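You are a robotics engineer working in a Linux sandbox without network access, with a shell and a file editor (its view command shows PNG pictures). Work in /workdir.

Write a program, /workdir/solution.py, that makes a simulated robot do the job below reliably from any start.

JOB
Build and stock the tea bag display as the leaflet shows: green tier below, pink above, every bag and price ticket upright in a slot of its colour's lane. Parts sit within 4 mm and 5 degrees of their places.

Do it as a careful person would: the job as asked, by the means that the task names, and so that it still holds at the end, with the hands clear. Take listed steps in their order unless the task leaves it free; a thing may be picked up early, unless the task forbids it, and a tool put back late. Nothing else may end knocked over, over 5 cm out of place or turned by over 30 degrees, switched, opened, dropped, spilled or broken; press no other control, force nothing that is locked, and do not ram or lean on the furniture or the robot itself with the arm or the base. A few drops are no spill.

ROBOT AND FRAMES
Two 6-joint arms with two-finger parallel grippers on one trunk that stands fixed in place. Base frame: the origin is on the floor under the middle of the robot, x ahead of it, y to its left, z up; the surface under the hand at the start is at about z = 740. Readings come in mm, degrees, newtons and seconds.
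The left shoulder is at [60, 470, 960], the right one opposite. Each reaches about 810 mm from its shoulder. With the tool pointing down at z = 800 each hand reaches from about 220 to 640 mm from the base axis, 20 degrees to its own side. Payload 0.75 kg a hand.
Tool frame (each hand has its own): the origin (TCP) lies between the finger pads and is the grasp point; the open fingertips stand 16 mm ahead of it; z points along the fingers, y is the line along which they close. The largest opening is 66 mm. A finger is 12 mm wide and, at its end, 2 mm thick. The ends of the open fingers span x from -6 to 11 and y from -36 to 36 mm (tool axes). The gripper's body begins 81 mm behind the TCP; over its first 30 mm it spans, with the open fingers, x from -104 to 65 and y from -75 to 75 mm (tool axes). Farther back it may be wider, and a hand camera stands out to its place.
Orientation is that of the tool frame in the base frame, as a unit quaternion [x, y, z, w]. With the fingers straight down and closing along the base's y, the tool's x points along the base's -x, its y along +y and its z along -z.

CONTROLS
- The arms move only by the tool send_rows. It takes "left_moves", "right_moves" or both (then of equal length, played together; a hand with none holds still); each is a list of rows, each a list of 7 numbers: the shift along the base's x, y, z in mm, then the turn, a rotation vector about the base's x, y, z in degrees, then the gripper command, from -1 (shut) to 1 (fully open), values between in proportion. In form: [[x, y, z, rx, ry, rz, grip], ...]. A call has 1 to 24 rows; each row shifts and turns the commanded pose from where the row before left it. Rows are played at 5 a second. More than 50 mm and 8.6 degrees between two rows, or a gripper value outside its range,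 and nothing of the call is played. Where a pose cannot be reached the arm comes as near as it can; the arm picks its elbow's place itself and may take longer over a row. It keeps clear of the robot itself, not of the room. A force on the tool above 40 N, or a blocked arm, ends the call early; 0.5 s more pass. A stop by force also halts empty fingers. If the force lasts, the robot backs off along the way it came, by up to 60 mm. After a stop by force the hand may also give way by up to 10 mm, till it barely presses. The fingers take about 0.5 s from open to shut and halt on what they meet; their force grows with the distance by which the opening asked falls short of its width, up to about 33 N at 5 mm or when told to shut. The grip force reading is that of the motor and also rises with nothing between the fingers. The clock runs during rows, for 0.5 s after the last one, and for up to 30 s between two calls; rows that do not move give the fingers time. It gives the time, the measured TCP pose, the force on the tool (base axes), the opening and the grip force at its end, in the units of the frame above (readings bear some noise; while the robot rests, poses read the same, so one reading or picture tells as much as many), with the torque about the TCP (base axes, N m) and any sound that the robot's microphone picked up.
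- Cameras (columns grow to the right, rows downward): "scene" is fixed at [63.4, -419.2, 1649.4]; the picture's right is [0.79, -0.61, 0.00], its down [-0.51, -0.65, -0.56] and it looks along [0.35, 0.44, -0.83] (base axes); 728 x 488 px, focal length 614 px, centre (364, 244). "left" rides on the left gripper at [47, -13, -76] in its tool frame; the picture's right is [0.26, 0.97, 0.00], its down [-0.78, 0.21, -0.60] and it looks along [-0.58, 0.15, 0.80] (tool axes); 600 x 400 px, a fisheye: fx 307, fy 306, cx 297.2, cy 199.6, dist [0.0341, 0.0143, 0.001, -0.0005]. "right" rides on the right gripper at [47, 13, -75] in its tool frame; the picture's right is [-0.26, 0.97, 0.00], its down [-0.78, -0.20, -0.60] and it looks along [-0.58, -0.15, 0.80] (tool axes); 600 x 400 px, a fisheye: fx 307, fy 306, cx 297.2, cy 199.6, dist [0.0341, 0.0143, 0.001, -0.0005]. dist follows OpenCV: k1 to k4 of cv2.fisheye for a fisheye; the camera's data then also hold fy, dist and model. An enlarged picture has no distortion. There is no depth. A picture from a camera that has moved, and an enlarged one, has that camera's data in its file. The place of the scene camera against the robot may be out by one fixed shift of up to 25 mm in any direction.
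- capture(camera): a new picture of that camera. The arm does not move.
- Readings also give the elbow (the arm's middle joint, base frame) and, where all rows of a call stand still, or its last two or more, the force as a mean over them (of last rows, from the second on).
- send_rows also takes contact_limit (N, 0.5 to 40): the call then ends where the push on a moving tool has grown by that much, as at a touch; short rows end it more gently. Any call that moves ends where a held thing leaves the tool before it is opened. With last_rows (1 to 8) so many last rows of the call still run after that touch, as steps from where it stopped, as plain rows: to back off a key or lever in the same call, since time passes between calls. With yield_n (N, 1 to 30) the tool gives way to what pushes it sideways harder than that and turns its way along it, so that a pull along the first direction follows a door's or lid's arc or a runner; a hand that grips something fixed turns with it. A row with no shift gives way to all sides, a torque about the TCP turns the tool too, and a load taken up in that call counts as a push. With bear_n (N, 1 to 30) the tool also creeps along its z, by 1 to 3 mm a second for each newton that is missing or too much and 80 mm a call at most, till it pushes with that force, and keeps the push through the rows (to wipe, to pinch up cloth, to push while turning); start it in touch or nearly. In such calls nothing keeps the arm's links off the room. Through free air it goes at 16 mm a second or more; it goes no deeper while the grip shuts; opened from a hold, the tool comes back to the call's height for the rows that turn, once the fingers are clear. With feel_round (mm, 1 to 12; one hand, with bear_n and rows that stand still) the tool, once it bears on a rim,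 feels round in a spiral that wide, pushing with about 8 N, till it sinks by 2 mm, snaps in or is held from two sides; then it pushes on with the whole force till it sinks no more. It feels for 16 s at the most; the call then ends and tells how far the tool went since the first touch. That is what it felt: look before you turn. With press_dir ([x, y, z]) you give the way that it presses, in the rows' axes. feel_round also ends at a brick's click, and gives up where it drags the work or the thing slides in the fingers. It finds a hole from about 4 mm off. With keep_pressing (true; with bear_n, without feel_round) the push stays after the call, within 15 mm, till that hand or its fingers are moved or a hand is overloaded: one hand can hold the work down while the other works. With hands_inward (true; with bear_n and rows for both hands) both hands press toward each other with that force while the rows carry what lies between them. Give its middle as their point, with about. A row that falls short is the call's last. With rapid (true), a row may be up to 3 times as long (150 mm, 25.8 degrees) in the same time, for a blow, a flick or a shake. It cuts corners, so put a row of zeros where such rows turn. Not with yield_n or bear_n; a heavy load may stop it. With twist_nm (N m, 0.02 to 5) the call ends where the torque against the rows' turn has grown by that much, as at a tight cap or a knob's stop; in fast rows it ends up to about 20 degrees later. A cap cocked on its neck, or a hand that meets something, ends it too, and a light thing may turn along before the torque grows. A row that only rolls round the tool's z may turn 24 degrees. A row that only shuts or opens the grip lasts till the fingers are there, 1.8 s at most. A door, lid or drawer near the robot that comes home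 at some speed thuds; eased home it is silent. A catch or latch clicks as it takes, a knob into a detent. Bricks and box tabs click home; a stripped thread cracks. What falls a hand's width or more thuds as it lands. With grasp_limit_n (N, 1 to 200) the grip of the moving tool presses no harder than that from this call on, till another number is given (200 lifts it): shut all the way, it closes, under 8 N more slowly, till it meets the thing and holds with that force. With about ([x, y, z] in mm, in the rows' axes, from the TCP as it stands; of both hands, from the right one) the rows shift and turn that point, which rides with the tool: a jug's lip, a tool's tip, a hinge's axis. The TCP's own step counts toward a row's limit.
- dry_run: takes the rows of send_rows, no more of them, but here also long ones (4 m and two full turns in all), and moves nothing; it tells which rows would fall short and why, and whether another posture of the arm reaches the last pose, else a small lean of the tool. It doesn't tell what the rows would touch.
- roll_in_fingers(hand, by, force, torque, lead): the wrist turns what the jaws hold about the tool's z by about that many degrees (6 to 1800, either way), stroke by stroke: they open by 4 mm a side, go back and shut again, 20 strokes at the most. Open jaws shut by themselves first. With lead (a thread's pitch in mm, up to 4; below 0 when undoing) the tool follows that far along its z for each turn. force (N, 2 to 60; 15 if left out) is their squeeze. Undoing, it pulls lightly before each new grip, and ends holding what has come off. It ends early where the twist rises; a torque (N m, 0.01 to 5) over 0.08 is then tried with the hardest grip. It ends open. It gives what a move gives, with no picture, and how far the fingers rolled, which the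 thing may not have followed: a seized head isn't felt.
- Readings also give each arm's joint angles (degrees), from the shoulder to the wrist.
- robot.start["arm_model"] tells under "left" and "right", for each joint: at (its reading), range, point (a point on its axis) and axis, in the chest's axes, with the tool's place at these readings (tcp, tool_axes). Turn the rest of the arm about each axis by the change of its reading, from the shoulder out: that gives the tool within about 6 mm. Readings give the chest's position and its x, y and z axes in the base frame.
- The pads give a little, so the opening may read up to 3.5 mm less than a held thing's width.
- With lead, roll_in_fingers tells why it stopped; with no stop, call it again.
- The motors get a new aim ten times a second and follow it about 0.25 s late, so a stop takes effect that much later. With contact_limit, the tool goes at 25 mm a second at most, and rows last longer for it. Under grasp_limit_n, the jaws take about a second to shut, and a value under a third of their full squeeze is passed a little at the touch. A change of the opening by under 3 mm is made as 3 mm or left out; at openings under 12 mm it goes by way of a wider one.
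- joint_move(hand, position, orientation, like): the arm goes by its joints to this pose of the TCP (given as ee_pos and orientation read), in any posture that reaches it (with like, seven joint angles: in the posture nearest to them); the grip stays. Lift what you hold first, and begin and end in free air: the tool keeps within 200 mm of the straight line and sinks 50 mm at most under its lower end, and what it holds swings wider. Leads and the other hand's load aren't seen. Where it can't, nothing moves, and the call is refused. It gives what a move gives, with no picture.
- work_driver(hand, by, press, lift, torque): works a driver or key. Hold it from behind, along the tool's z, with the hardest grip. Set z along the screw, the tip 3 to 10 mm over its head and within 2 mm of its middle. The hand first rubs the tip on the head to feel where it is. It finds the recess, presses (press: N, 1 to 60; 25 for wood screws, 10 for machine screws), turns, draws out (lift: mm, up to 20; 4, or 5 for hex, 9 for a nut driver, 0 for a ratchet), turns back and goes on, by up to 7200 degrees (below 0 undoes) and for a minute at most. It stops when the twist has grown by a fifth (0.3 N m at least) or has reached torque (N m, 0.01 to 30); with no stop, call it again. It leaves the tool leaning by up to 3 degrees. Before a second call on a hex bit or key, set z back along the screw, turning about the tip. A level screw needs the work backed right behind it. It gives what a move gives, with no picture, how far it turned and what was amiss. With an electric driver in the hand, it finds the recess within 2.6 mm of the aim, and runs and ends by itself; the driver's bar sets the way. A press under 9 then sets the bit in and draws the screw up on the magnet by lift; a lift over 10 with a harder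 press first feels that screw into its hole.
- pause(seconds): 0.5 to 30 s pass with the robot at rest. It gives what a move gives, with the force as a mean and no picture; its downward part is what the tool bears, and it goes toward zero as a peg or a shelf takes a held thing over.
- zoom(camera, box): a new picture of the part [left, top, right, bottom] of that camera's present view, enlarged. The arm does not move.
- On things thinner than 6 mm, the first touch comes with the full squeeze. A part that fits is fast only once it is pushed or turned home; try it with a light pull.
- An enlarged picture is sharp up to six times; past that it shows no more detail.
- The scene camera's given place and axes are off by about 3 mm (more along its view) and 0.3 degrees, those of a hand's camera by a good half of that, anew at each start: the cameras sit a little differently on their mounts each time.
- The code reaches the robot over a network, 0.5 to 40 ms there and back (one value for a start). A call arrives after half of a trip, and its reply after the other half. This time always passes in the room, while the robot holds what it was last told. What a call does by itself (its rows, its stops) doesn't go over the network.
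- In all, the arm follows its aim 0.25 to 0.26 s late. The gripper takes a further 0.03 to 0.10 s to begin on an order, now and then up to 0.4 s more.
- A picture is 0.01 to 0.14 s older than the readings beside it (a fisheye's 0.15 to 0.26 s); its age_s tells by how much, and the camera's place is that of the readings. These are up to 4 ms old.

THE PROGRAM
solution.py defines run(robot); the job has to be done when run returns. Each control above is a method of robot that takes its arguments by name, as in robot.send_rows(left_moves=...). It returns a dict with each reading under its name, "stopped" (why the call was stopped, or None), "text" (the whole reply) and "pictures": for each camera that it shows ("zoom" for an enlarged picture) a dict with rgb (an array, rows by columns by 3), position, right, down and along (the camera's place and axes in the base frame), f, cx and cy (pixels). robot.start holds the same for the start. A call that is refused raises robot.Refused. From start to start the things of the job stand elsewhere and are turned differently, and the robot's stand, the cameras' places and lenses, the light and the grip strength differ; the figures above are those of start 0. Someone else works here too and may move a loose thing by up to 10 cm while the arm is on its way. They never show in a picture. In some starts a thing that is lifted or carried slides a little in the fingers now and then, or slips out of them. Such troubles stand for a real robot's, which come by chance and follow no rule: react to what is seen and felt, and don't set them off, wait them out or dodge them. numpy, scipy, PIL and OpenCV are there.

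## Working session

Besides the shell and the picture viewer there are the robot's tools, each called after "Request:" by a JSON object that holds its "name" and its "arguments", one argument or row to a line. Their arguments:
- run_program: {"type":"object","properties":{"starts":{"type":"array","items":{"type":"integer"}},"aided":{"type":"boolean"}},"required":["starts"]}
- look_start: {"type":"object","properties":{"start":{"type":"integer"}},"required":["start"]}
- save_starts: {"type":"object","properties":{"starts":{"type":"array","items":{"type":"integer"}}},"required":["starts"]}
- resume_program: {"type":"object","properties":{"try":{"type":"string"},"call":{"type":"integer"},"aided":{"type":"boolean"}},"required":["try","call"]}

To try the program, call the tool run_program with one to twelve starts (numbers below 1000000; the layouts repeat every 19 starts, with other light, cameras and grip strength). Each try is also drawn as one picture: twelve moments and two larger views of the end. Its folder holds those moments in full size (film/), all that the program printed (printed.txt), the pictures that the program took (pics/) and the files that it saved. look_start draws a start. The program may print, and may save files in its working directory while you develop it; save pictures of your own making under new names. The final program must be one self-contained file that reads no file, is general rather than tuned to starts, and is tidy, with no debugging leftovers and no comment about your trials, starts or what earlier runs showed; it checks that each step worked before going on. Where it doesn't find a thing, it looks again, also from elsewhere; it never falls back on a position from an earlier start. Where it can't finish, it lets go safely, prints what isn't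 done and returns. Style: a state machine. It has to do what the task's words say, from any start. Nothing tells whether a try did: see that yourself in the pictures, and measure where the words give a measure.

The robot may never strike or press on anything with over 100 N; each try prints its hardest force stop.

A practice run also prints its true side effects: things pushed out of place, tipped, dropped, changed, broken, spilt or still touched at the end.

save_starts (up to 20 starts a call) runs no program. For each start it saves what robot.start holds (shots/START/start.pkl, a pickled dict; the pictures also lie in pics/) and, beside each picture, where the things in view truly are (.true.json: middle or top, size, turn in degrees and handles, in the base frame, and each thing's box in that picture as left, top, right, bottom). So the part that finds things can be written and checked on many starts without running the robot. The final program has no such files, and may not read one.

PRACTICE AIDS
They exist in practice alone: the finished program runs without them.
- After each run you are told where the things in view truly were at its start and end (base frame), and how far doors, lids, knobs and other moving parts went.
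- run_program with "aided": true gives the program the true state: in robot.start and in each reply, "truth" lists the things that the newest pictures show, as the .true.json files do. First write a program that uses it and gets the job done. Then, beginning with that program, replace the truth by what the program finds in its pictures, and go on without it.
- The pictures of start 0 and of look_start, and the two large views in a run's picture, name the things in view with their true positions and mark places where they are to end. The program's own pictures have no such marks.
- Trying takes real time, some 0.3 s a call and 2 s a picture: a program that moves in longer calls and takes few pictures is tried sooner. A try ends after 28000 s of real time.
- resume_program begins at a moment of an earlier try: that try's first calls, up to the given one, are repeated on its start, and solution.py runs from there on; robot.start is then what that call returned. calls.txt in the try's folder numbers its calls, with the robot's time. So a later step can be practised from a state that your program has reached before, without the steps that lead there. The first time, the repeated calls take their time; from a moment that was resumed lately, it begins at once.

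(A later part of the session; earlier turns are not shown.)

```bash
cd /workdir && cat src/a_base.py src/b_vision.py
```

```text
"""Builds and stocks the two-tier tea bag display with a two-armed robot."""
import functools
import itertools
from dataclasses import dataclass, replace

import cv2
import numpy as np
from scipy.optimize import linear_sum_assignment
from scipy.spatial.transform import Rotation

UP = np.array([0.0, 0.0, 1.0])
HANDS = ("left", "right")


# ---------------------------------------------------------------- poses

def turn(axis, degrees):
    c, s = np.cos(np.radians(degrees)), np.sin(np.radians(degrees))
    if axis == "x":
        return np.array([[1, 0, 0], [0, c, -s], [0, s, c]])
    if axis == "y":
        return np.array([[c, 0, s], [0, 1, 0], [-s, 0, c]])
    return np.array([[c, -s, 0], [s, c, 0], [0, 0, 1]])


def from_rotvec(degrees):
    return Rotation.from_rotvec(degrees, degrees=True).as_matrix()


def rotvec(rot):
    return Rotation.from_matrix(rot).as_rotvec(degrees=True)


def pose(place=(0, 0, 0), rot=None):
    out = np.eye(4)
    out[:3, 3] = place
    if rot is not None:
        out[:3, :3] = rot
    return out


def flat_pose(x, y, z, yaw):
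    return pose((x, y, z), turn("z", yaw))


def inverse(a):
    return pose(-a[:3, :3].T @ a[:3, 3], a[:3, :3].T)


def apply(a, points):
    return np.asarray(points, float) @ a[:3, :3].T + a[:3, 3]


def shifted(a, by):
    return pose(a[:3, 3] + np.asarray(by, float), a[:3, :3])


def gap(a, b):
    """Shift (mm) and turn (degrees) that lead from pose a to pose b, in base axes."""
    return np.r_[b[:3, 3] - a[:3, 3], rotvec(b[:3, :3] @ a[:3, :3].T)]


def moved(a, step):
    return pose(a[:3, 3] + step[:3], from_rotvec(step[3:]) @ a[:3, :3])


def yaw_of(a):
    return float(np.degrees(np.arctan2(a[1, 0] - a[0, 1], a[0, 0] + a[1, 1])))


def lean_of(a):
    return float(np.degrees(np.arccos(np.clip(a[2, 2], -1, 1))))


def norm(v):
    return float(np.linalg.norm(v))


def unit(v):
    return np.asarray(v, float) / norm(v)


# ---------------------------------------------------------------- pictures

# Each material covers a short stretch of the (r, g) chromaticity plane.
HUES = {
    "pink": ((0.385, 0.285), (0.505, 0.210)),
    "green": ((0.336, 0.385), (0.335, 0.460)),
    "red": ((0.540, 0.235), (0.700, 0.160)),
    "yellow": ((0.425, 0.405), (0.550, 0.390)),
    "blue": ((0.250, 0.315), (0.150, 0.300)),
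    "brown": ((0.415, 0.324), (0.480, 0.316)),
    "white": ((0.325, 0.328), (0.360, 0.338)),
}
MATERIALS = list(HUES) + ["black", "hidden"]
BLACK, HIDDEN = MATERIALS.index("black"), MATERIALS.index("hidden")
WHITE, BROWN = MATERIALS.index("white"), MATERIALS.index("brown")


def hue_table():
    grid = np.stack(np.meshgrid(*[np.arange(256) / 320] * 2, indexing="ij"), -1)
    far = []
    for a, b in HUES.values():
        a, along = np.array(a), np.subtract(b, a)
        t = np.clip((grid - a) @ along / (along @ along), 0, 1)
        far.append((((grid - a - t[..., None] * along) * (1, 1.5)) ** 2).sum(-1))
    far = np.stack(far, -1)
    weight = np.exp(-(far - far.min(-1, keepdims=True)) / (2 * 0.022 ** 2))
    return (weight / weight.sum(-1, keepdims=True)).astype(np.float32)


HUE_TABLE = hue_table()


def white_balance(rgb):
    """Channel gains that make the room's grey surfaces neutral."""
    x = cv2.blur(rgb.astype(np.float32), (5, 5))[::3, ::3].reshape(-1, 3)
    x = x[(x.min(1) > 40) & (x.max(1) < 240)]
    cast, centre = np.log(x[:, [0, 2]] / x[:, [1]]), np.zeros(2)
    for reach in (0.25, 0.15, 0.1, 0.06, 0.06):
        near = cast[np.linalg.norm(cast - centre, axis=1) < reach]
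        if len(near):
            centre = np.median(near, 0)
    return np.exp([-centre[0], 0, -centre[1]]).astype(np.float32)


def camera_pose(picture):
    axes = np.column_stack([picture[k] for k in ("right", "down", "along")])
    return pose(picture["position"], Rotation.from_matrix(axes).as_matrix())


class View:
    """One picture, taken by a camera that rides on the body `mount` at `local`."""

    def __init__(self, picture, gains, mount, local):
        self.mount, self.local = mount, local
        self.focal = np.array([picture["f"], picture.get("fy", picture["f"])])
        self.centre = np.array([picture["cx"], picture["cy"]]) - 0.5
        self.dist = picture["dist"] if picture.get("model") == "fisheye" else None
        self.image = cv2.GaussianBlur(picture["rgb"].astype(np.float32) * gains, (0, 0), 0.7)
        self.size = np.array(self.image.shape[1::-1])
        total = self.image.sum(2) + 1e-3
        index = np.clip(self.image[..., :2] / total[..., None] * 320 + 0.5, 0, 255).astype(int)
        share = HUE_TABLE[index[..., 0], index[..., 1]]
        browns = total[share[..., BROWN] > 0.6]
        self.light = float(np.median(browns)) if len(browns) > 500 else float(np.mean(total)) * 0.7
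        bright = np.clip((total / self.light - 0.85) / 0.35, 0, 1)
        lit = np.clip((total / self.light - 0.15) / 0.15, 0, 1)
        share *= lit[..., None]
        black = share[..., WHITE] * (1 - bright) + 1 - lit
        share[..., WHITE] *= bright
        self.share = np.dstack([share, black])

    def pose(self):
        return self.mount.world() @ self.local

    def pixels(self, points):
        """Pixels of points given in the camera's frame."""
        if self.dist is None:
            flat = points[..., :2] / np.maximum(points[..., 2:], 1e-3)
        else:
            side = np.linalg.norm(points[..., :2], axis=-1, keepdims=True) + 1e-9
            angle = np.arctan2(side, points[..., 2:])
            flat = points[..., :2] / side * self._bend(angle)
        return flat * self.focal + self.centre

    def _bend(self, angle):
        return angle * np.polyval([*self.dist[::-1], 1], angle ** 2)

    def project(self, points):
        return self.pixels(apply(inverse(self.pose()), points))

    def rays(self, pixels):
        """Unit directions, in base axes, through pixels."""
        flat = (np.asarray(pixels, float) - self.centre) / self.focal
        side = np.linalg.norm(flat, axis=-1, keepdims=True) + 1e-9
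        angle = np.arctan(side)
        if self.dist is not None:
            for _ in range(6):
                angle = angle * side / self._bend(angle)
        return np.concatenate([flat / side * np.sin(angle), np.cos(angle)], -1) @ self.pose()[:3, :3].T

    def on_level(self, pixels, height):
        rays, eye = self.rays(pixels), self.pose()[:3, 3]
        return eye + rays * ((height - eye[2]) / np.minimum(rays[..., 2:], -1e-3))

    def holds(self, pixels, margin=2):
        return ((pixels > margin) & (pixels < self.size - 1 - margin)).all(-1)

    def may_show(self, body):
        to_body = apply(body.world(), body.shape.middle) - self.pose()[:3, 3]
        middle, corner = self.rays([self.size / 2, (0, 0)])
        half_view = np.arccos(middle @ corner) + np.arcsin(min(body.shape.radius / norm(to_body), 1))
        return np.arccos(middle @ unit(to_body)) < half_view

    def share_at(self, pixels, material):
        """How much each pixel looks like its material (nothing outside the picture)."""
        at = np.clip(np.rint(pixels), 0, self.size - 1).astype(int)
        return self.share[at[..., 1], at[..., 0], material] * self.holds(pixels, 0)


# ---------------------------------------------------------------- solids

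class Shape:
    """A rigid shape of boxes and of cylinders along its z, each of one material.

    A primitive whose `sharp` is False hides what is behind it but offers no edges.
    """

    def __init__(self, spacing=2.0):
        self.spacing = spacing
        self.boxes, self.cylinders, self._rims = [], [], []

    def box(self, xs, ys, zs, material, sharp=True):
        low, high = np.sort(np.array([xs, ys, zs], float), axis=1).T
        material = MATERIALS.index(material)
        self.boxes.append((*low, *high, material))
        for axis in range(3 if sharp else 0):
            a, b = np.eye(3)[[(axis + 1) % 3, (axis + 2) % 3]]
            along = np.eye(3)[axis]
            for first in (a, -a):
                for second in (b, -b):
                    edge = (low + high) / 2 + (first + second) * (high - low) / 2
                    points = edge + self._marks(high[axis] - low[axis])[:, None] * along
                    self._rim(points, first, second, material)
        return self

    def cylinder(self, x, y, radius, zs, material, sharp=True):
        material = MATERIALS.index(material)
        self.cylinders.append((x, y, radius, *zs, material, sharp))
        if sharp:
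            angle = np.linspace(0, 2 * np.pi, int(2 * np.pi * radius / self.spacing), endpoint=False)
            out = np.column_stack([np.cos(angle), np.sin(angle), 0 * angle])
            for z, face in zip(zs, (-UP, UP)):
                self._rim(out * radius + (x, y, z), out, face, material)
        return self

    def _marks(self, length):
        count = int(round((length - 2) / self.spacing))
        return (np.arange(count) - (count - 1) / 2) * self.spacing

    def _rim(self, points, first, second, material):
        faces = [np.broadcast_to(f, points.shape) for f in (first, second)]
        self._rims.append(np.column_stack([points, *faces, np.full(len(points), material)]))

    def done(self):
        self.boxes = np.array(self.boxes).reshape(-1, 7)
        self.cylinders = np.array(self.cylinders, float).reshape(-1, 7)
        self.rims = np.concatenate(self._rims + [np.zeros((0, 10))])
        c = self.cylinders
        self.lows = np.vstack([self.boxes[:, :3], np.column_stack([c[:, :2] - c[:, 2:3], c[:, 3]])])
        self.highs = np.vstack([self.boxes[:, 3:6], np.column_stack([c[:, :2] + c[:, 2:3], c[:, 4]])])
        self.low, self.high = self.lows.min(0), self.highs.max(0)
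        self.middle, self.radius = (self.low + self.high) / 2, norm(self.high - self.low) / 2
        self.materials = np.r_[self.boxes[:, 6], c[:, 5]].astype(int)
        return self

    def outline(self, eye):
        """Points, tangents, outward directions and materials of the outlines seen from eye."""
        points, first, second = self.rims[:, :3], self.rims[:, 3:6], self.rims[:, 6:9]
        keep = ((points - eye) * first).sum(1) * ((points - eye) * second).sum(1) < 0
        found = [np.column_stack([points, np.cross(first, second), first + second, self.rims[:, 9]])[keep]]
        for x, y, radius, z0, z1, material, sharp in self.cylinders:
            away = np.hypot(eye[0] - x, eye[1] - y)
            heights = self._marks(z1 - z0) + (z0 + z1) / 2
            for sign in (1, -1) if sharp and away > radius else ():
                angle = np.arctan2(eye[1] - y, eye[0] - x) + sign * np.arccos(radius / away)
                out = np.array([np.cos(angle), np.sin(angle), 0])
                line = np.tile([*(out * radius + (x, y, 0)), *UP, *out, material], (len(heights), 1))
                line[:, 2] = heights
                found.append(line)
        return np.concatenate(found)

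    def cast(self, eye, rays):
        """Distance to, and material of, the first hit of each ray (in the shape's frame)."""
        safe = np.where(np.abs(rays) < 1e-9, 1e-9, rays)[:, None]
        a, b = (self.lows - eye) / safe, (self.highs - eye) / safe
        enter, leave = np.minimum(a, b).max(2), np.maximum(a, b).min(2)
        if len(self.cylinders):
            n = len(self.boxes)
            off = eye[:2] - self.cylinders[:, :2]
            flat = (rays[:, :2] ** 2).sum(1)[:, None] + 1e-12
            half = rays[:, :2] @ off.T
            root = half ** 2 - flat * ((off ** 2).sum(1) - self.cylinders[:, 2] ** 2)
            width = np.sqrt(np.maximum(root, 0))
            enter[:, n:] = np.maximum(enter[:, n:], (-half - width) / flat)
            leave[:, n:] = np.where(root > 0, np.minimum(leave[:, n:], (-half + width) / flat), -1)
        enter = np.where((enter < leave) & (enter > 0), enter, np.inf)
        return enter.min(1), self.materials[enter.argmin(1)]


class Body:
    """Something with an uncertain pose: a part, a hand or a camera. It may ride on a parent."""

    unknowns = 6

    def __init__(self, name, shape, place, parent=None):
        self.name, self.shape, self.pose, self.parent = name, shape, place, parent
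        self.columns, self.found = None, True

    def world(self):
        return self.pose if self.parent is None else self.parent.world() @ self.pose

    def place(self):
        return self.world()[:3, 3]

    def follows(self, other):
        return self is other or (self.parent is not None and self.parent.follows(other))

    def state(self):
        return self.pose

    def set_state(self, state, step):
        self.pose = state @ pose(step[:3], from_rotvec(step[3:]))

    def own_twists(self):
        """The motion (speed of the base's origin, spin) that each unknown causes."""
        world = self.world()
        axes = np.radians(world[:3, :3].T)
        return np.block([[world[:3, :3].T, np.zeros((3, 3))], [np.cross(world[:3, 3], axes), axes]]).T

    def twists(self, width):
        out = np.zeros((6, width)) if self.parent is None else self.parent.twists(width)
        out[:, self.columns] = self.own_twists()
        return out


def cast(bodies, eye, rays):
    """Distance, material and index of the body that each ray meets first."""
    depth = np.full(len(rays), np.inf)
    material, owner = np.full(len(rays), BROWN), np.full(len(rays), -1)
    for index, body in enumerate(bodies):
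        world = body.world()
        to_middle = apply(world, body.shape.middle) - eye
        near = np.flatnonzero(to_middle @ to_middle - (rays @ to_middle) ** 2 < body.shape.radius ** 2)
        if len(near):
            hit, met = body.shape.cast(apply(inverse(world), eye), rays[near] @ world[:3, :3])
            first = hit < depth[near]
            depth[near[first]], material[near[first]], owner[near[first]] = hit[first], met[first], index
    return depth, material, owner


# ---------------------------------------------------------------- fitting shapes to pictures

class Edges:
    """The colour edges that one body should show in one view, and where they were found."""

    def __init__(self, view, body, bodies, spacing=4.0):
        self.view, self.body = view, body
        world, eye = body.world(), view.pose()[:3, 3]
        line = body.shape.outline(apply(inverse(world), eye))
        points = apply(world, line[:, :3])
        at = view.project(points)
        along = view.project(points + line[:, 3:6] @ world[:3, :3].T * 0.5) - at
        out = view.project(points + line[:, 6:9] @ world[:3, :3].T * 0.5) - at
        length = np.linalg.norm(along, axis=1) + 1e-9
        normal = along[:, ::-1] * (1, -1) / length[:, None]
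        normal *= np.sign((normal * out).sum(1))[:, None]
        cover = np.cumsum(np.minimum(length * 2 * body.shape.spacing, spacing)) // spacing
        keep = np.flatnonzero(view.holds(at, 5) & (np.diff(cover, prepend=-1) > 0))
        sides = np.concatenate([at[keep] + normal[keep] * offset for offset in (-1.5, 2.5, 0.2)])
        depth, met, _ = (x.reshape(3, -1) for x in cast(bodies, eye, view.rays(sides)))
        material, far = line[keep, 9].astype(int), np.linalg.norm(points[keep] - eye, axis=1)
        seen = (met[0] == material) & (met[1] != material) & (met[1] < BLACK) & (depth[2] > far - 4)
        keep = keep[seen]
        self.points, self.normal, self.material = line[keep, :3], normal[keep], material[seen]
        self.scale = view.focal[0] / float(np.median(far[seen])) if len(keep) else 1.0
        self.found = np.zeros((len(keep), 2))
        self.weight = np.zeros(len(keep))

    def predicted(self):
        return self.view.project(apply(self.body.world(), self.points))

    def contrast(self, at):
        """How clearly the material ends at the pixels `at`, going outward."""
        return (self.view.share_at(at - self.normal * 2, self.material)
                - self.view.share_at(at + self.normal * 2, self.material))

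    def search(self, millimetres):
        self.reach = reach = int(np.clip(millimetres * self.scale, 3, 40))
        steps = np.arange(-reach, reach + 1)
        at = self.predicted() + steps[:, None, None] * self.normal
        score = self.contrast(at) * (1 - 0.5 * (steps[:, None] / reach) ** 2)
        best = score.argmax(0)
        rough = at[best, np.arange(len(best))]
        fine = np.arange(-3.5, 3.6, 0.5)
        grid = (rough + fine[:, None, None] * self.normal).astype(np.float32)
        colours = cv2.remap(self.view.image, grid[..., 0], grid[..., 1], cv2.INTER_LINEAR,
                            borderMode=cv2.BORDER_REPLICATE)
        slope = np.maximum((np.diff(colours, axis=0) * (colours[-2] - colours[1])).sum(2), 0)
        slope = np.maximum(slope - 0.4 * slope.max(0), 0) + 1e-9
        self.found = rough + ((slope * (fine[1:, None] - 0.25)).sum(0) / slope.sum(0))[:, None] * self.normal
        clear = self.view.share_at(rough + self.normal * 3.5, BLACK) < 0.6
        self.weight = (self.contrast(rough) > 0.4) * clear * 1.0

    def misses(self):
        return ((self.predicted() - self.found) * self.normal).sum(1)

    def normal_equations(self, tightness):
        """Information about, and pull on, the body's motion against the camera."""
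        points = apply(self.body.world(), self.points)
        at = self.view.project(points + np.vstack([np.zeros(3), np.eye(3) * 0.01])[:, None])
        misses = ((at[0] - self.found) * self.normal).sum(1)
        slope = ((at[1:] - at[0]) * self.normal).sum(2).T / 0.01
        slope = np.hstack([slope, np.cross(points, slope)])
        weight = self.weight / (1 + (misses / (self.reach * tightness)) ** 2) ** 2 / (1.2 + (0.5 * self.scale) ** 2)
        return slope.T @ (slope * weight[:, None]), slope.T @ (weight * misses)

    def tally(self):
        """How many points agree with the picture, of those that nothing dark hides."""
        good = (np.abs(self.misses()) < max(1.5, 0.6 * self.scale)) & (self.weight > 0)
        at = self.predicted()
        dark = np.maximum(*(self.view.share_at(at + self.normal * side, BLACK) for side in (-2, 3.5))) > 0.6
        return np.array([good.sum(), (good | ~dark).sum()])


class Belief:
    """The poses of all bodies and their joint covariance (mm, degrees): an iterated Kalman filter."""

    def __init__(self):
        self.bodies, self.cov = [], np.zeros((0, 0))

    def add(self, body, spread):
        body.columns = np.arange(body.unknowns) + len(self.cov)
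        self.cov = np.pad(self.cov, (0, body.unknowns))
        self.bodies.append(body)
        self.loosen(body, spread)
        return body

    def loosen(self, body, spread, pivot=None):
        """Adds doubt along and about the body's own axes; the turns are about the pivot."""
        root = np.diag(np.asarray(spread, float))
        if pivot is not None:
            root[:3, 3:] = np.cross(pivot, np.radians(root[3:, 3:])).T
        self.cov[np.ix_(body.columns, body.columns)] += root @ root.T

    def fade(self, body, keep):
        self.cov[body.columns] *= keep
        self.cov[:, body.columns] *= keep

    def put(self, body, place, parent, spread, pivot=None):
        body.pose, body.parent = place, parent
        self.fade(body, 0.0)
        self.loosen(body, spread, pivot)

    def doubt(self, body, against, point):
        """Spread (mm, base axes) of a point that rides on one body, as seen from another."""
        twists = body.twists(len(self.cov)) - against.twists(len(self.cov))
        slope = twists[:3] + np.cross(twists[3:].T, point).T
        return np.sqrt(np.diag(slope @ self.cov @ slope.T))

    def solids(self):
        return [b for b in self.bodies if b.shape is not None and b.found]

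    def snapshot(self):
        return [(b.state(), b.parent) for b in self.bodies], self.cov.copy()

    def restore(self, snapshot):
        states, cov = snapshot
        self.cov = cov.copy()
        for body, (state, parent) in zip(self.bodies, states):
            body.parent = parent
            body.set_state(state, np.zeros(body.unknowns))

    def fit(self, views, targets, reaches=(4, 2, 1), first_guess=None):
        """Lays the targets onto their edges in the views; returns each target's tally."""
        origins, width = [b.state() for b in self.bodies], len(self.cov)
        state = np.zeros(width) if first_guess is None else first_guess
        for reach in reaches:
            self._set(origins, state)
            self.edges = [Edges(view, body, self.solids()) for view in views for body in targets
                          if view.may_show(body)]
            self.edges = [e for e in self.edges if len(e.points)]
            for edges in self.edges:
                edges.search(reach)
            for tightness in (0.6, 0.4, 0.3):
                information, pull = np.zeros((width, width)), np.zeros(width)
                for edges in self.edges:
                    twists = edges.body.twists(width) - edges.view.mount.twists(width)
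                    square, slope = edges.normal_equations(tightness)
                    information += twists.T @ square @ twists
                    pull += twists.T @ slope
                used = np.flatnonzero(information.any(0))
                information = information[np.ix_(used, used)]
                gain = self.cov[:, used] @ np.linalg.inv(np.eye(len(used)) + information @ self.cov[np.ix_(used, used)])
                state = gain @ (information @ state[used] - pull[used])
                self._set(origins, state)
        self.cov = self.cov - gain @ information @ self.cov[used]
        self.cov = (self.cov + self.cov.T) / 2
        return {b: sum((e.tally() for e in self.edges if e.body is b), np.zeros(2, int)) for b in targets}

    def _set(self, origins, state):
        for body, origin in zip(self.bodies, origins):
            body.set_state(origin, state[body.columns])

    def swing(self, view, targets, degrees):
        """A first guess for `fit`: the turn of the view's mount that lays the most edges in place."""
        edges = [e for e in (Edges(view, body, self.solids(), 9.0) for body in targets) if len(e.points)]
        camera, step = view.pose(), np.degrees(3 / view.focal[0])
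        swings = np.arange(-int(degrees / step), int(degrees / step) + 1) * step
        pans = np.stack(np.meshgrid(swings, swings), -1).reshape(-1, 2)
        best, best_turn = 0.0, np.eye(3)
        for roll in np.arange(-int(degrees / 1.5), int(degrees / 1.5) + 1) * 1.5:
            turns = from_rotvec(np.column_stack([pans, np.full(len(pans), roll)]))
            score = np.zeros(len(pans))
            for e in edges:
                score += e.contrast(view.pixels(apply(inverse(camera) @ e.body.world(), e.points) @ turns)).sum(1)
            if score.max() > best:
                best, best_turn = score.max(), turns[score.argmax()]
        change = view.local @ pose(rot=best_turn) @ inverse(view.local)
        guess = np.zeros(len(self.cov))
        guess[view.mount.columns] = np.r_[change[:3, 3], rotvec(change[:3, :3])]
        return guess


def candidates(views, marks, area, yaws, count=4, step=4.0):
    """Poses on the table where the views show the marks' materials, the best first.

    A mark is (x, y, z, materials, weight); area is (x from, x to, y from, y to).
    """
    border = int(max(np.hypot(m[0], m[1]) for m in marks) / step) + 2
    xs, ys = (np.arange(area[i] - border * step, area[i + 1] + border * step, step) for i in (0, 2))
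    grid = np.stack(np.meshgrid(xs, ys, [TABLE_Z], indexing="ij"), -1)[:, :, 0]
    maps = {}
    for z, materials in {m[2:4] for m in marks}:
        shown, open_to_view = 0, 1e-3
        for view in views:
            at = view.project(grid + UP * z)
            shown = shown + sum(view.share_at(at, MATERIALS.index(m)) for m in materials)
            open_to_view = open_to_view + view.holds(at, 0) - view.share_at(at, BLACK)
        maps[z, materials] = shown / np.maximum(open_to_view, 0.7)
    rows, columns = len(xs) - 2 * border, len(ys) - 2 * border
    scores = np.zeros((len(yaws), rows, columns), np.float32)
    for score, yaw in zip(scores, yaws):
        rot = turn("z", yaw)[:2, :2]
        for x, y, z, materials, weight in marks:
            i, j = np.rint(rot @ (x, y) / step).astype(int) + border
            score += weight * maps[z, materials][i:i + rows, j:j + columns]
    scores /= sum(max(m[4], 0) for m in marks)
    found = []
    for _ in range(count):
        k, i, j = np.unravel_index(scores.argmax(), scores.shape)
        found.append((float(scores[k, i, j]), flat_pose(xs[i + border], ys[j + border], TABLE_Z, yaws[k])))
        scores[:, max(i - 4, 0):i + 5, max(j - 4, 0):j + 5] = -1
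    return found
```

```bash
cd /workdir && cat src/c_parts.py src/d_arm.py
```

```text
# ---------------------------------------------------------------- the things (x to the back, y to the left)

TABLE_Z = 740.0
LANES = {"red": 83.0, "yellow": 0.0, "blue": -83.0}
TAGS = tuple(LANES)
SOCKETS = [(x, y) for y in (145.0, -145.0) for x in (50.0, -50.0)]
STOREY = 139.0
ON_TABLE = np.array([1, 1, 0, 0, 0, 0.4])


@dataclass(frozen=True)
class Kind:
    """How one kind of part is handled. Its faces are pinched, along its own x.

    `swivel` is how far it may turn in the fingers when it catches, `nudges` are the shifts (x, y) tried then,
    and `caught` are the ways (y, z, lean) in which it can come to rest on the rim of its seat.
    """

    name: str
    grip_height: float
    thickness: float
    opening: float
    squeeze: float
    rise: float
    aim: float
    press: float
    play: tuple
    room: float = 2.5
    steepest: float = 50.0
    twist: float = 0.0
    offsets: tuple = (0,)
    spins: tuple = (0,)
    leans: tuple = (0,)
    swivel: float = 1.5
    nudges: tuple = ((0, 0), (0, 0), (0, 1.5), (0, -1.5), (1.5, 0), (-1.5, 0))
    caught: tuple = ()


BAG = Kind("tea bag", grip_height=100, thickness=8, opening=28, squeeze=14, rise=35, aim=1.4, press=-2,
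           play=(1.2, 1.0, 0.5, 0.4, 0.8, 1.5), leans=(0, 5, 10), swivel=6,
           nudges=((0, 0), (0, 0), (0, 4), (0, -4), (0, 8), (0, -8)), caught=((16, 12, 20), (-16, 12, -20)))
POST = Kind("post", grip_height=125, thickness=20, opening=38, squeeze=20, rise=38, aim=1.1, press=5,
            play=(0.3, 0.3, 0.5, 0.7, 0.7, 0), spins=tuple(range(0, 360, 20)))
TICKET = Kind("price ticket", grip_height=46, thickness=2.3, opening=34, squeeze=30, rise=28, aim=0.7, press=1,
              play=(0.3, 0.5, 0.5, 0.3, 4, 1.2), room=-4, steepest=34, twist=2, leans=(0, 4, 8, 13),
              caught=((4, 6, 13), (-4, 6, -13)))
TIER = Kind("tier", grip_height=44, thickness=30, opening=43, squeeze=200, rise=32, aim=1.2, press=4,
            play=(1, 1, 0.7, 0.3, 0.3, 0.4), steepest=45, offsets=(0, 11, -11, 72, -72, 83, -83),
            caught=((0, 9, 3.5), (0, 9, -3.5), (0, 18, 0)))


class Thing(Body):
    """A part, or a holder of parts. Its hull is what the hands and their loads keep clear of."""

    def __init__(self, name, shape, hull, marks=(), kind=None, colour=None):
        super().__init__(name, shape, np.eye(4))
        self.hull, self.marks, self.kind, self.colour = hull, list(marks), kind, colour
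        self.seats, self.seat, self.checked, self.found, self.redone = [], None, False, False, 0

    def __str__(self):
        return self.name if self.colour is None else f"{self.colour} {self.name}"

    @property
    def opening(self):
        return self.kind.opening if self.seat is None else self.seat.opening

    def stance(self):
        """The pose in which it is picked up: the fingers set a ticket upright in its slot."""
        if self.seat is None or self.kind is not TICKET:
            return self.world()
        lean, pivot = rotvec((inverse(self.seat.world()) @ self.world())[:3, :3])[1], UP * self.seat.depth / 2
        return self.world() @ pose(pivot, turn("y", -lean)) @ pose(-pivot)

    def family(self):
        return [self] + [t for seat in self.seats if seat.part for t in seat.part.family()]

    def all_marks(self):
        """The colours to look for, with what stands on it; a tier on top hides all else."""
        parts = [seat for seat in self.seats if seat.part]
        for seat in parts:
            if seat.kind is TIER:
                return [(x, y, z + STOREY, *rest) for x, y, z, *rest in seat.part.all_marks()]
        return self.marks + [mark for seat in parts for mark in part_marks(seat.kind, *seat.place[:3, 3])]

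    def set_found(self, found):
        for member in self.family():
            member.found = found

    def root(self):
        return self if self.parent is None else self.parent.root()

    def sit_on(self, seat):
        if self.seat is not None:
            self.seat.part = None
        self.seat, self.checked = seat, False
        if seat is not None:
            seat.part = self

    def add_seat(self, kind, place, depth, colour=None, opening=None, play=None):
        self.seats.append(Seat(self, kind, pose(place), depth, opening or kind.opening, colour, play or kind.play))


@dataclass(eq=False)
class Seat:
    """A place for one part: on a holder, or on the table. The fingers have room for `opening` there."""

    holder: Thing
    kind: Kind
    place: np.ndarray
    depth: float
    opening: float
    colour: str = None
    play: tuple = None
    part: Thing = None

    def world(self):
        return self.place if self.holder is None else self.holder.world() @ self.place

    stance = world

    def suits(self, part):
        return part.kind is self.kind and part.colour == self.colour

    def errors(self):
        """How far (mm, degrees) the part's middle is from where it should be."""
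        off, middle = inverse(self.world()) @ self.part.world(), self.part.hull.middle
        return norm(apply(off, middle) - middle), lean_of(off) if self.kind is POST else norm(rotvec(off[:3, :3]))

    def holds_well(self, share=0.82):
        """Whether the part is within this share of the 4 mm and 5 degrees that are allowed."""
        shift, angle = self.errors()
        return shift < 12 if self.holder is None else shift < 4 * share and angle < 5 * share

    def filled(self):
        return self.part is not None and self.suits(self.part) and self.part.checked


def block(half_x, half_y, top):
    return Shape().box((-half_x, half_x), (-half_y, half_y), (0, top), "hidden", False).done()


def make_tier(colour):
    shape = Shape()
    for x, y in SOCKETS:
        shape.cylinder(x, y, 15.55, (17.9 if colour == "green" else 0, 40), colour)
        if colour == "green":
            shape.cylinder(x, y, 14.5, (0, 17.9), "black", False)
    for side in (1, -1):
        shape.box((side * 52, side * 63.95), (-131.9, 131.9), (15.3, 28.5), colour)
        shape.box((-40, 40), (side * 130, side * 149.9), (14.8, 28.9), colour)
    shape.box((-53, 53), (-131, 131), (18, 22), colour, False)
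    if colour == "green":  # its back takes on the colour of what lies behind it
        shape.box((63, 64.4), (-132, 132), (15, 28.3), "hidden", False)
    for lane, y in LANES.items():
        shape.box((-9.4, 9.4), (y - 29.9, y + 29.9), (22.2, 41.9), lane)
        for side in (1, -1):
            shape.box((side * 12, side * 38), (y - 40, y + 40), (22, 42), colour, False)
        if colour == "pink":
            shape.box((-64.1, -53), (y - 29.3, y + 29.3), (28.5, 39.8), colour)
        else:
            shape.box((-64.4, -63), (y - 31, y + 31), (15, 28.8), "hidden", False)
    marks = [(0, y + along, 42, (lane,), 2) for lane, y in LANES.items() for along in (-18, 0, 18)]
    marks += [(x, y, 30, (colour,), 1) for x in (-57, -25, 25, 57) for y in (-140, -83, 0, 83, 140)]
    tier = Thing("tier", shape.done(), block(65.5, 160.5, 43), marks, TIER, colour)
    for x in (25, -25):
        for lane, y in LANES.items():
            tier.add_seat(BAG, (x, y, 22.5), 19.5, lane)
    if colour == "green":
        for x, y in SOCKETS:
            tier.add_seat(POST, (x, y, 22), 18)
        tier.add_seat(TIER, (0, 0, STOREY), 18, "pink")
    else:
        for lane, y in LANES.items():
            tier.add_seat(TICKET, (-58.5, y, 29), 11, lane, opening=9.5)
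    return tier


def part_shape(kind, colour):
    if kind is BAG:
        shape = Shape().box((-3.9, 3.9), (-20.7, 20.7), (78.3, 103.5), colour)
        shape.box((-1, 1), (-35, 35), (0, 100), "white", False)
        return shape.box((-6, 6), (-30, 30), (0, 65), "white", False).done()
    if kind is POST:
        return Shape().cylinder(0, 0, 10.05, (3, 132), colour).done()
    return Shape().box((-1.15, 1.15), (-24.6, 24.6), (0, 44), colour).done()


def make_part(kind):
    if kind is BAG:
        hull = Shape().box((-8, 8), (-36, 36), (0, 70), "hidden").box((-1.5, 1.5), (-36, 36), (70, 102), "hidden")
        hull.box((-4, 4), (-21, 21), (78, 106), "hidden").done()
    elif kind is POST:
        hull = Shape().cylinder(0, 0, 10, (0, 135), "hidden").done()
    else:
        hull = block(1.5, 25, 44)
    return Thing(kind.name, part_shape(kind, "white"), hull, kind=kind)


def part_marks(kind, x, y, z):
    """What a part that stands at (x, y, z) on a holder looks like, whatever its colour."""
    if kind is BAG:
        return [(x, y + side, z + 100, TAGS, 1) for side in (-12, 12)]
    if kind is POST:
        return [(x, y, z + height, ("white",), 1) for height in (45, 90, 130)]
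    return [(x, y + side, z + height, TAGS, 0.5) for side in (-18, 0, 18) for height in (24, 40)]


def make_caddy():
    shape = Shape().box((-135.7, 135.7), (-46.3, 46.3), (0, 1), "white")
    places = (np.arange(6) - 2.5) * 46
    for x in places:
        shape.box((x - 13, x + 13), (-40.3, 40.3), (1, 23.6), "white")
    marks = [(x, y, 12, ("white",), 0.25) for x in places for y in (-36, 36)]
    caddy = Thing("caddy", shape.done(), block(136, 46, 26), marks)
    for x in places:
        caddy.add_seat(BAG, (x, 0, 6), 20)
    return caddy


def make_post_stand():
    shape = Shape().box((-45, 45), (-45, 45), (0, 8), "brown", False)
    places = [(x, y) for x in (-24, 24) for y in (-24, 24)]
    for x, y in places:
        shape.cylinder(x, y, 16, (0, 32), "brown", False)
    marks = [(x, y, 10, ("brown",), 0.4) for x in (-42, 0, 42) for y in (-42, 0, 42)]
    marks += [(x, y, 138, ("white",), -0.5) for x, y in ((-55, 0), (55, 0), (0, 55), (0, -55), (0, 0))]
    stand = Thing("post stand", shape.done(), block(45, 45, 32), marks)
    for x, y in places:
        stand.add_seat(POST, (x, y, 8), 24)
    return stand


def make_ticket_stand():
    shape = Shape().box((-58, 58), (-34, 34), (0, 6), "brown", False)
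    places = (-44, 0, 44)
    for x in places:
        shape.box((x - 5, x + 5), (-29, 29), (0, 18), "brown", False)
    marks = [(x, y, 30, ("brown",), 0.5) for x in places for y in (-38, 38)]
    stand = Thing("ticket stand", shape.done(), block(58, 34, 19), marks)
    for x in places:
        stand.add_seat(TICKET, (x, 0, 6), 12, play=(2.5, 2, 0.5, 0.3, 5, 3))
    return stand


def make_leaflet():
    """The room taken by the leaflet, which leans back from its foot."""
    hull = Shape()
    for low in range(0, 320, 40):
        hull.box((low * 0.2, 140), (-225, 225), (low, low + 40), "hidden", False)
    return Thing("leaflet", None, hull.done())


# ---------------------------------------------------------------- the arms

class Trouble(Exception):
    """Something did not go as planned."""


class Linkage:
    """An arm's kinematics. Joints: swing, shoulder, elbow, forearm, wrist, roll.

    `errors` are those of the six joints' zeros, the shoulder's place and the three lengths.
    """

    USED = [0, 1, 3, 4, 5, 6]

    def __init__(self, start, side):
        model = start["arm_model"][side]
        points, at = np.array(model["point"])[self.USED], np.array(model["at"])[self.USED]
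        self.limits = np.array(model["range"])[self.USED]
        self.sign = float(np.sign(model["axis"][0][2]))
        self.shoulder = points[1] + start["chest position"]
        upper = points[2] - points[1]
        self.lengths = np.array([norm(upper), norm(points[4] - points[2]), norm(model["tcp"] - points[4])])
        outward = upper @ turn("z", self.sign * at[0])[:, 0]
        self.kink = np.degrees(np.arctan2(outward, upper[2])) - at[1]
        self.errors = np.zeros(12)

    def chain(self, joints):
        """Shoulder, elbow, wrist and TCP; the tool's pose; the joints' axes."""
        q, lengths = joints + self.errors[:6], self.lengths + self.errors[9:]
        base = turn("z", self.sign * q[0])
        fore = base @ turn("y", q[1] + q[2]) @ turn("z", self.sign * q[3])
        tool = fore @ turn("y", q[4]) @ turn("z", self.sign * q[5])
        links = np.array([base @ turn("y", q[1] + self.kink)[:, 2], fore[:, 2], tool[:, 2]]) * lengths[:, None]
        points = np.cumsum(np.vstack([self.shoulder + self.errors[6:9], links]), 0)
        axes = np.array([self.sign * UP, base[:, 1], base[:, 1], self.sign * fore[:, 2], fore[:, 1],
                         self.sign * tool[:, 2]])
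        return points, pose(points[3], tool), axes

    def forward(self, joints):
        return self.chain(joints)[1]

    def solve(self, tool):
        """Joint angles with the elbow up and the wrist bent downward, or None if out of reach."""
        upper, fore, last = self.lengths + self.errors[9:]
        wrist = tool[:3, 3] - tool[:3, 2] * last - self.shoulder - self.errors[6:9]
        bend = (wrist @ wrist - upper ** 2 - fore ** 2) / (2 * upper * fore)
        if abs(bend) >= 1:
            return None
        bend = np.arccos(bend)
        swing = np.degrees(np.arctan2(wrist[1], wrist[0]))
        lean = np.degrees(np.arccos(wrist[2] / norm(wrist)) - np.arctan2(fore * np.sin(bend), upper + fore * np.cos(bend)))
        rest = (turn("z", swing) @ turn("y", lean + np.degrees(bend))).T @ tool[:3, :3]
        forearm, roll = np.degrees([np.arctan2(rest[1, 2], rest[0, 2]), np.arctan2(rest[2, 1], -rest[2, 0])])
        return np.array([self.sign * swing, lean - self.kink, np.degrees(bend) + self.kink, self.sign * forearm,
                         np.degrees(np.arccos(np.clip(rest[2, 2], -1, 1))), self.sign * roll]) - self.errors[:6]

    def slack(self, joints):
        """Degrees to the nearest joint limit or singular posture."""
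        if joints is None:
            return -np.inf
        return min((joints - self.limits[:, 0]).min(), (self.limits[:, 1] - joints).min(),
                   (joints[2] - self.kink - 14) / 2, (joints[4] - 15) / 3, (100 - abs(joints[3])) / 3)


class Arm(Body):
    """One arm with its hand and camera. The errors of its linkage are learnt from every picture."""

    unknowns = 12
    ERROR_SPREAD = [1.5, 0.6, 0.6, 3.5, 2.0, 3.5, 4, 2, 1.5, 2, 2, 1]
    HAND_SPREAD = np.array([0.4, 0.4, 0.5, 0.13, 0.13, 0.13])
    PLAY = np.array([0.3, 0.78, 0.5, 0.16, 0.16, 0.32])
    LEARNING = np.array([0.6, 0.7, 0.35, 0.3, 0.2, 0.4])

    def __init__(self, robot, side, belief):
        self.robot, self.side, self.belief = robot, side, belief
        self.nominal, self.link = Linkage(robot.start, side), Linkage(robot.start, side)
        self.outward = -self.link.sign
        reading = self.reading(robot.start)
        self.joints, self.opening = self.nominal.solve(reading), robot.start[f"{side}_opening"]
        super().__init__(f"{side} arm", None, reading)
        picture = robot.start["pictures"][side]
        self.gains, self.mount = white_balance(picture["rgb"]), inverse(reading) @ camera_pose(picture)
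        belief.add(self, self.ERROR_SPREAD)
        self.hand = belief.add(Body(f"{side} hand", None, np.eye(4), self), self.HAND_SPREAD)
        self.camera = belief.add(Body(f"{side} camera", None, self.mount, self.hand), [1.3] * 3 + [0.17] * 3)
        self.command, self.grip, self.stopped = reading, 1.0, None
        self.sides, self.extra_lag = np.ones(6), np.zeros((2, 6))
        self.load = None

    def state(self):
        return self.link.errors

    def set_state(self, state, step):
        self.link.errors = state + step
        self.pose = self.link.forward(self.joints)

    def own_twists(self):
        points, _, axes = self.link.chain(self.joints)
        axes, links = np.radians(axes), np.diff(points, axis=0)
        shifts = np.vstack([np.eye(3), links / np.linalg.norm(links, axis=1)[:, None]])
        return np.block([[np.cross(points[[0, 0, 1, 2, 2, 2]], axes), axes], [shifts, np.zeros((6, 3))]]).T

    def reading(self, reply):
        return pose(reply[f"{self.side}_ee_pos"], Rotation.from_quat(reply[f"{self.side}_orientation"]).as_matrix())

    def tool(self):
        return self.hand.world()

    def joints_for(self, tool):
        return self.link.solve(tool @ inverse(self.hand.pose))

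    def view(self):
        picture = self.robot.capture(camera=self.side)["pictures"][self.side]
        self._stand_at(pose(self.nominal.forward(self.joints)[:3, 3], (camera_pose(picture) @ inverse(self.mount))[:3, :3]))
        return View(picture, self.gains, self.camera, np.eye(4))

    def _stand_at(self, reading):
        before, joints = self.pose, self.nominal.solve(reading)
        self.joints = self.joints if joints is None else joints
        self.pose = self.link.forward(self.joints)
        step = gap(before, self.pose)
        keep = np.exp(-(norm(step[:3]) + 3 * norm(step[3:])) / 120)
        self.hand.pose = pose(self.hand.pose[:3, 3] * keep, from_rotvec(rotvec(self.hand.pose[:3, :3]) * keep))
        self.belief.fade(self.hand, keep)
        self.belief.loosen(self.hand, self.HAND_SPREAD * np.sqrt(1 - keep ** 2))

    def holds(self, part):
        return 0.6 * part.kind.thickness < self.opening < part.kind.thickness + 2

    def take(self, reply):
        self._stand_at(self.reading(reply))
        self.opening, self.stopped = reply[f"{self.side}_opening"], reply["stopped"]
        if self.stopped:
            self.command = self.nominal.forward(self.joints + self._lag(self.joints, self.sides * 0))

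    def _lag(self, joints, sides):
        """How far a joint's command has to lead it, against friction and weight."""
        points, tool, axes = self.nominal.chain(joints)
        levers = np.linalg.norm(points[1:3, :2] - points[0, :2], axis=1)
        hanging = axes @ np.cross(UP, tool[:3, 2])
        sag = np.array([0, levers[1] / 390, (levers[1] - levers[0]) / 480, 0.5 * hanging[3], 0.3 * hanging[4], 0])
        return self.PLAY * sides - sag + np.where(sides > 0, *self.extra_lag) * np.abs(sides)

    def _send(self, rows, **options):
        self.take(self.robot.send_rows(**{f"{self.side}_moves": [list(map(float, r)) for r in rows]}, **options))
        if self.stopped:
            raise Trouble(f"the {self.name} was stopped: {self.stopped}")
        if self.load is not None and not self.holds(self.load):
            raise Trouble(f"the {self.load} has left the fingers")

    def jump(self, joints):
        """A move by the joints through free air."""
        self.sides = np.sign(joints - self.joints)
        self.command = self.nominal.forward(joints + self._lag(joints, self.sides))
        self.sync()

    def sync(self):
        """Rows are relative, so the robot's command drifts; this sets it outright."""
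        place, rot = self.command[:3, 3], Rotation.from_matrix(self.command[:3, :3])
        like = np.insert(self.nominal.solve(self.command), 2, 0.0)
        self.take(self.robot.joint_move(hand=self.side, position=place.tolist(), orientation=rot.as_quat().tolist(),
                                        like=like.tolist()))

    def line(self, start, goal):
        """Joint angles along the straight line between two tool poses, or None if out of reach."""
        step = gap(start, goal)
        count = int(max(norm(step[:3]) / 12, norm(step[3:]) / 4)) + 2
        path = [self.joints_for(moved(start, step * t)) for t in np.linspace(0, 1, count)]
        if min(self.link.slack(q) for q in path[1:]) < 0.6 or path[0] is None:
            return None
        return np.array(path) if np.abs(np.diff(path, axis=0)).max() < 30 else None

    def _timed(self, path, pace):
        """Joint angles for the rows of one stretch: slow at both ends, at most `pace` mm a row."""
        tools = [self.nominal.forward(q) for q in path]
        steps = np.array([gap(a, b) for a, b in zip(tools, tools[1:])])
        lengths = np.max([np.linalg.norm(steps[:, :3], axis=1), 6 * np.linalg.norm(steps[:, 3:], axis=1),
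                          3 * np.abs(np.diff(path, axis=0)).max(1)], axis=0)
        along = np.r_[0, np.cumsum(lengths + 1e-9)]
        for count in itertools.count(1):
            rank = np.arange(count)
            sizes = np.minimum(np.minimum(1.5 * 2.5 ** rank, 0.25 * 2.2 ** rank[::-1]), pace)
            if sizes.sum() >= along[-1] and count > 3:
                marks = np.cumsum(sizes) / sizes.sum() * along[-1]
                return np.column_stack([np.interp(marks, along, column) for column in path.T])

    def follow(self, stretches, pace=36, free=True):
        """Moves along joint paths, leading each joint by its lag."""
        targets = np.vstack([self.joints] + [self._timed(path, pace) for path in stretches])
        commands, held, moving = [], self.nominal.solve(self.command), np.ptp(targets, axis=0) > 0.06
        for before, target in zip(targets, targets[1:]):
            sides = np.where(moving & (target != before), np.sign(target - before), self.sides)
            if not commands and (sides != self.sides).any():
                commands.append(np.where(moving, before + self._lag(before, sides), held))
            self.sides = sides
            commands.append(np.where(moving, target + self._lag(target, sides), held))
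        rows = []
        for joints in commands:
            command = self.nominal.forward(np.clip(joints, *self.link.limits.T))
            step = gap(self.command, command)
            count = int(max(norm(step[:3]) / 49, norm(step[3:]) / 8.5)) + 1
            rows += [[*step / count, self.grip]] * count
            self.command = command
        for part in np.array_split(rows, (len(rows) + 23) // 24):
            self._send(part)
        if free:
            lead = np.clip(targets[-1] - self.joints, -0.5, 0.5) * moving * self.LEARNING
            self.extra_lag[(self.sides < 0) * 1, np.arange(6)] += lead
            self.extra_lag = np.clip(self.extra_lag, -0.8, 0.8)

    def move(self, goal, pace=12, free=True):
        """Takes the tool straight to a pose."""
        path = self.line(self.tool(), goal)
        if path is None:
            raise Trouble(f"the {self.name} cannot reach")
        self.follow([path], pace, free)

    def miss(self, goal, point):
        """How far a point (tool axes) is from where the goal pose would put it."""
        return apply(self.tool(), point) - apply(goal, point)

    def settle(self, goal, point=(0, 0, 0), within=1.0, tries=6):
        """Moves to a pose through free air and corrects until the point is in place."""
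        short = np.zeros(3)
        for tried in range(tries):
            allowed = within * (1 + 0.12 * tried)
            if norm(self.miss(goal, point) * (1, 1, 0.3)) < allowed and norm(gap(self.tool(), goal)[3:]) < allowed:
                return
            self.move(goal)
            before, short = short, gap(self.tool(), goal)[:3]
            if tried > 1 and min(norm(before), norm(short)) > 6 and before @ short > 0:
                raise Trouble(f"something holds up the {self.name}")

    def set_opening(self, opening):
        grip = opening / 33 - 1
        if abs(grip - self.grip) > 0.01:
            self.grip = grip
            self._send([[0] * 6 + [grip]])

    def shut(self, squeeze):
        self.grip = -1.0
        self._send([[0] * 6 + [-1]] * 3, grasp_limit_n=squeeze)
```

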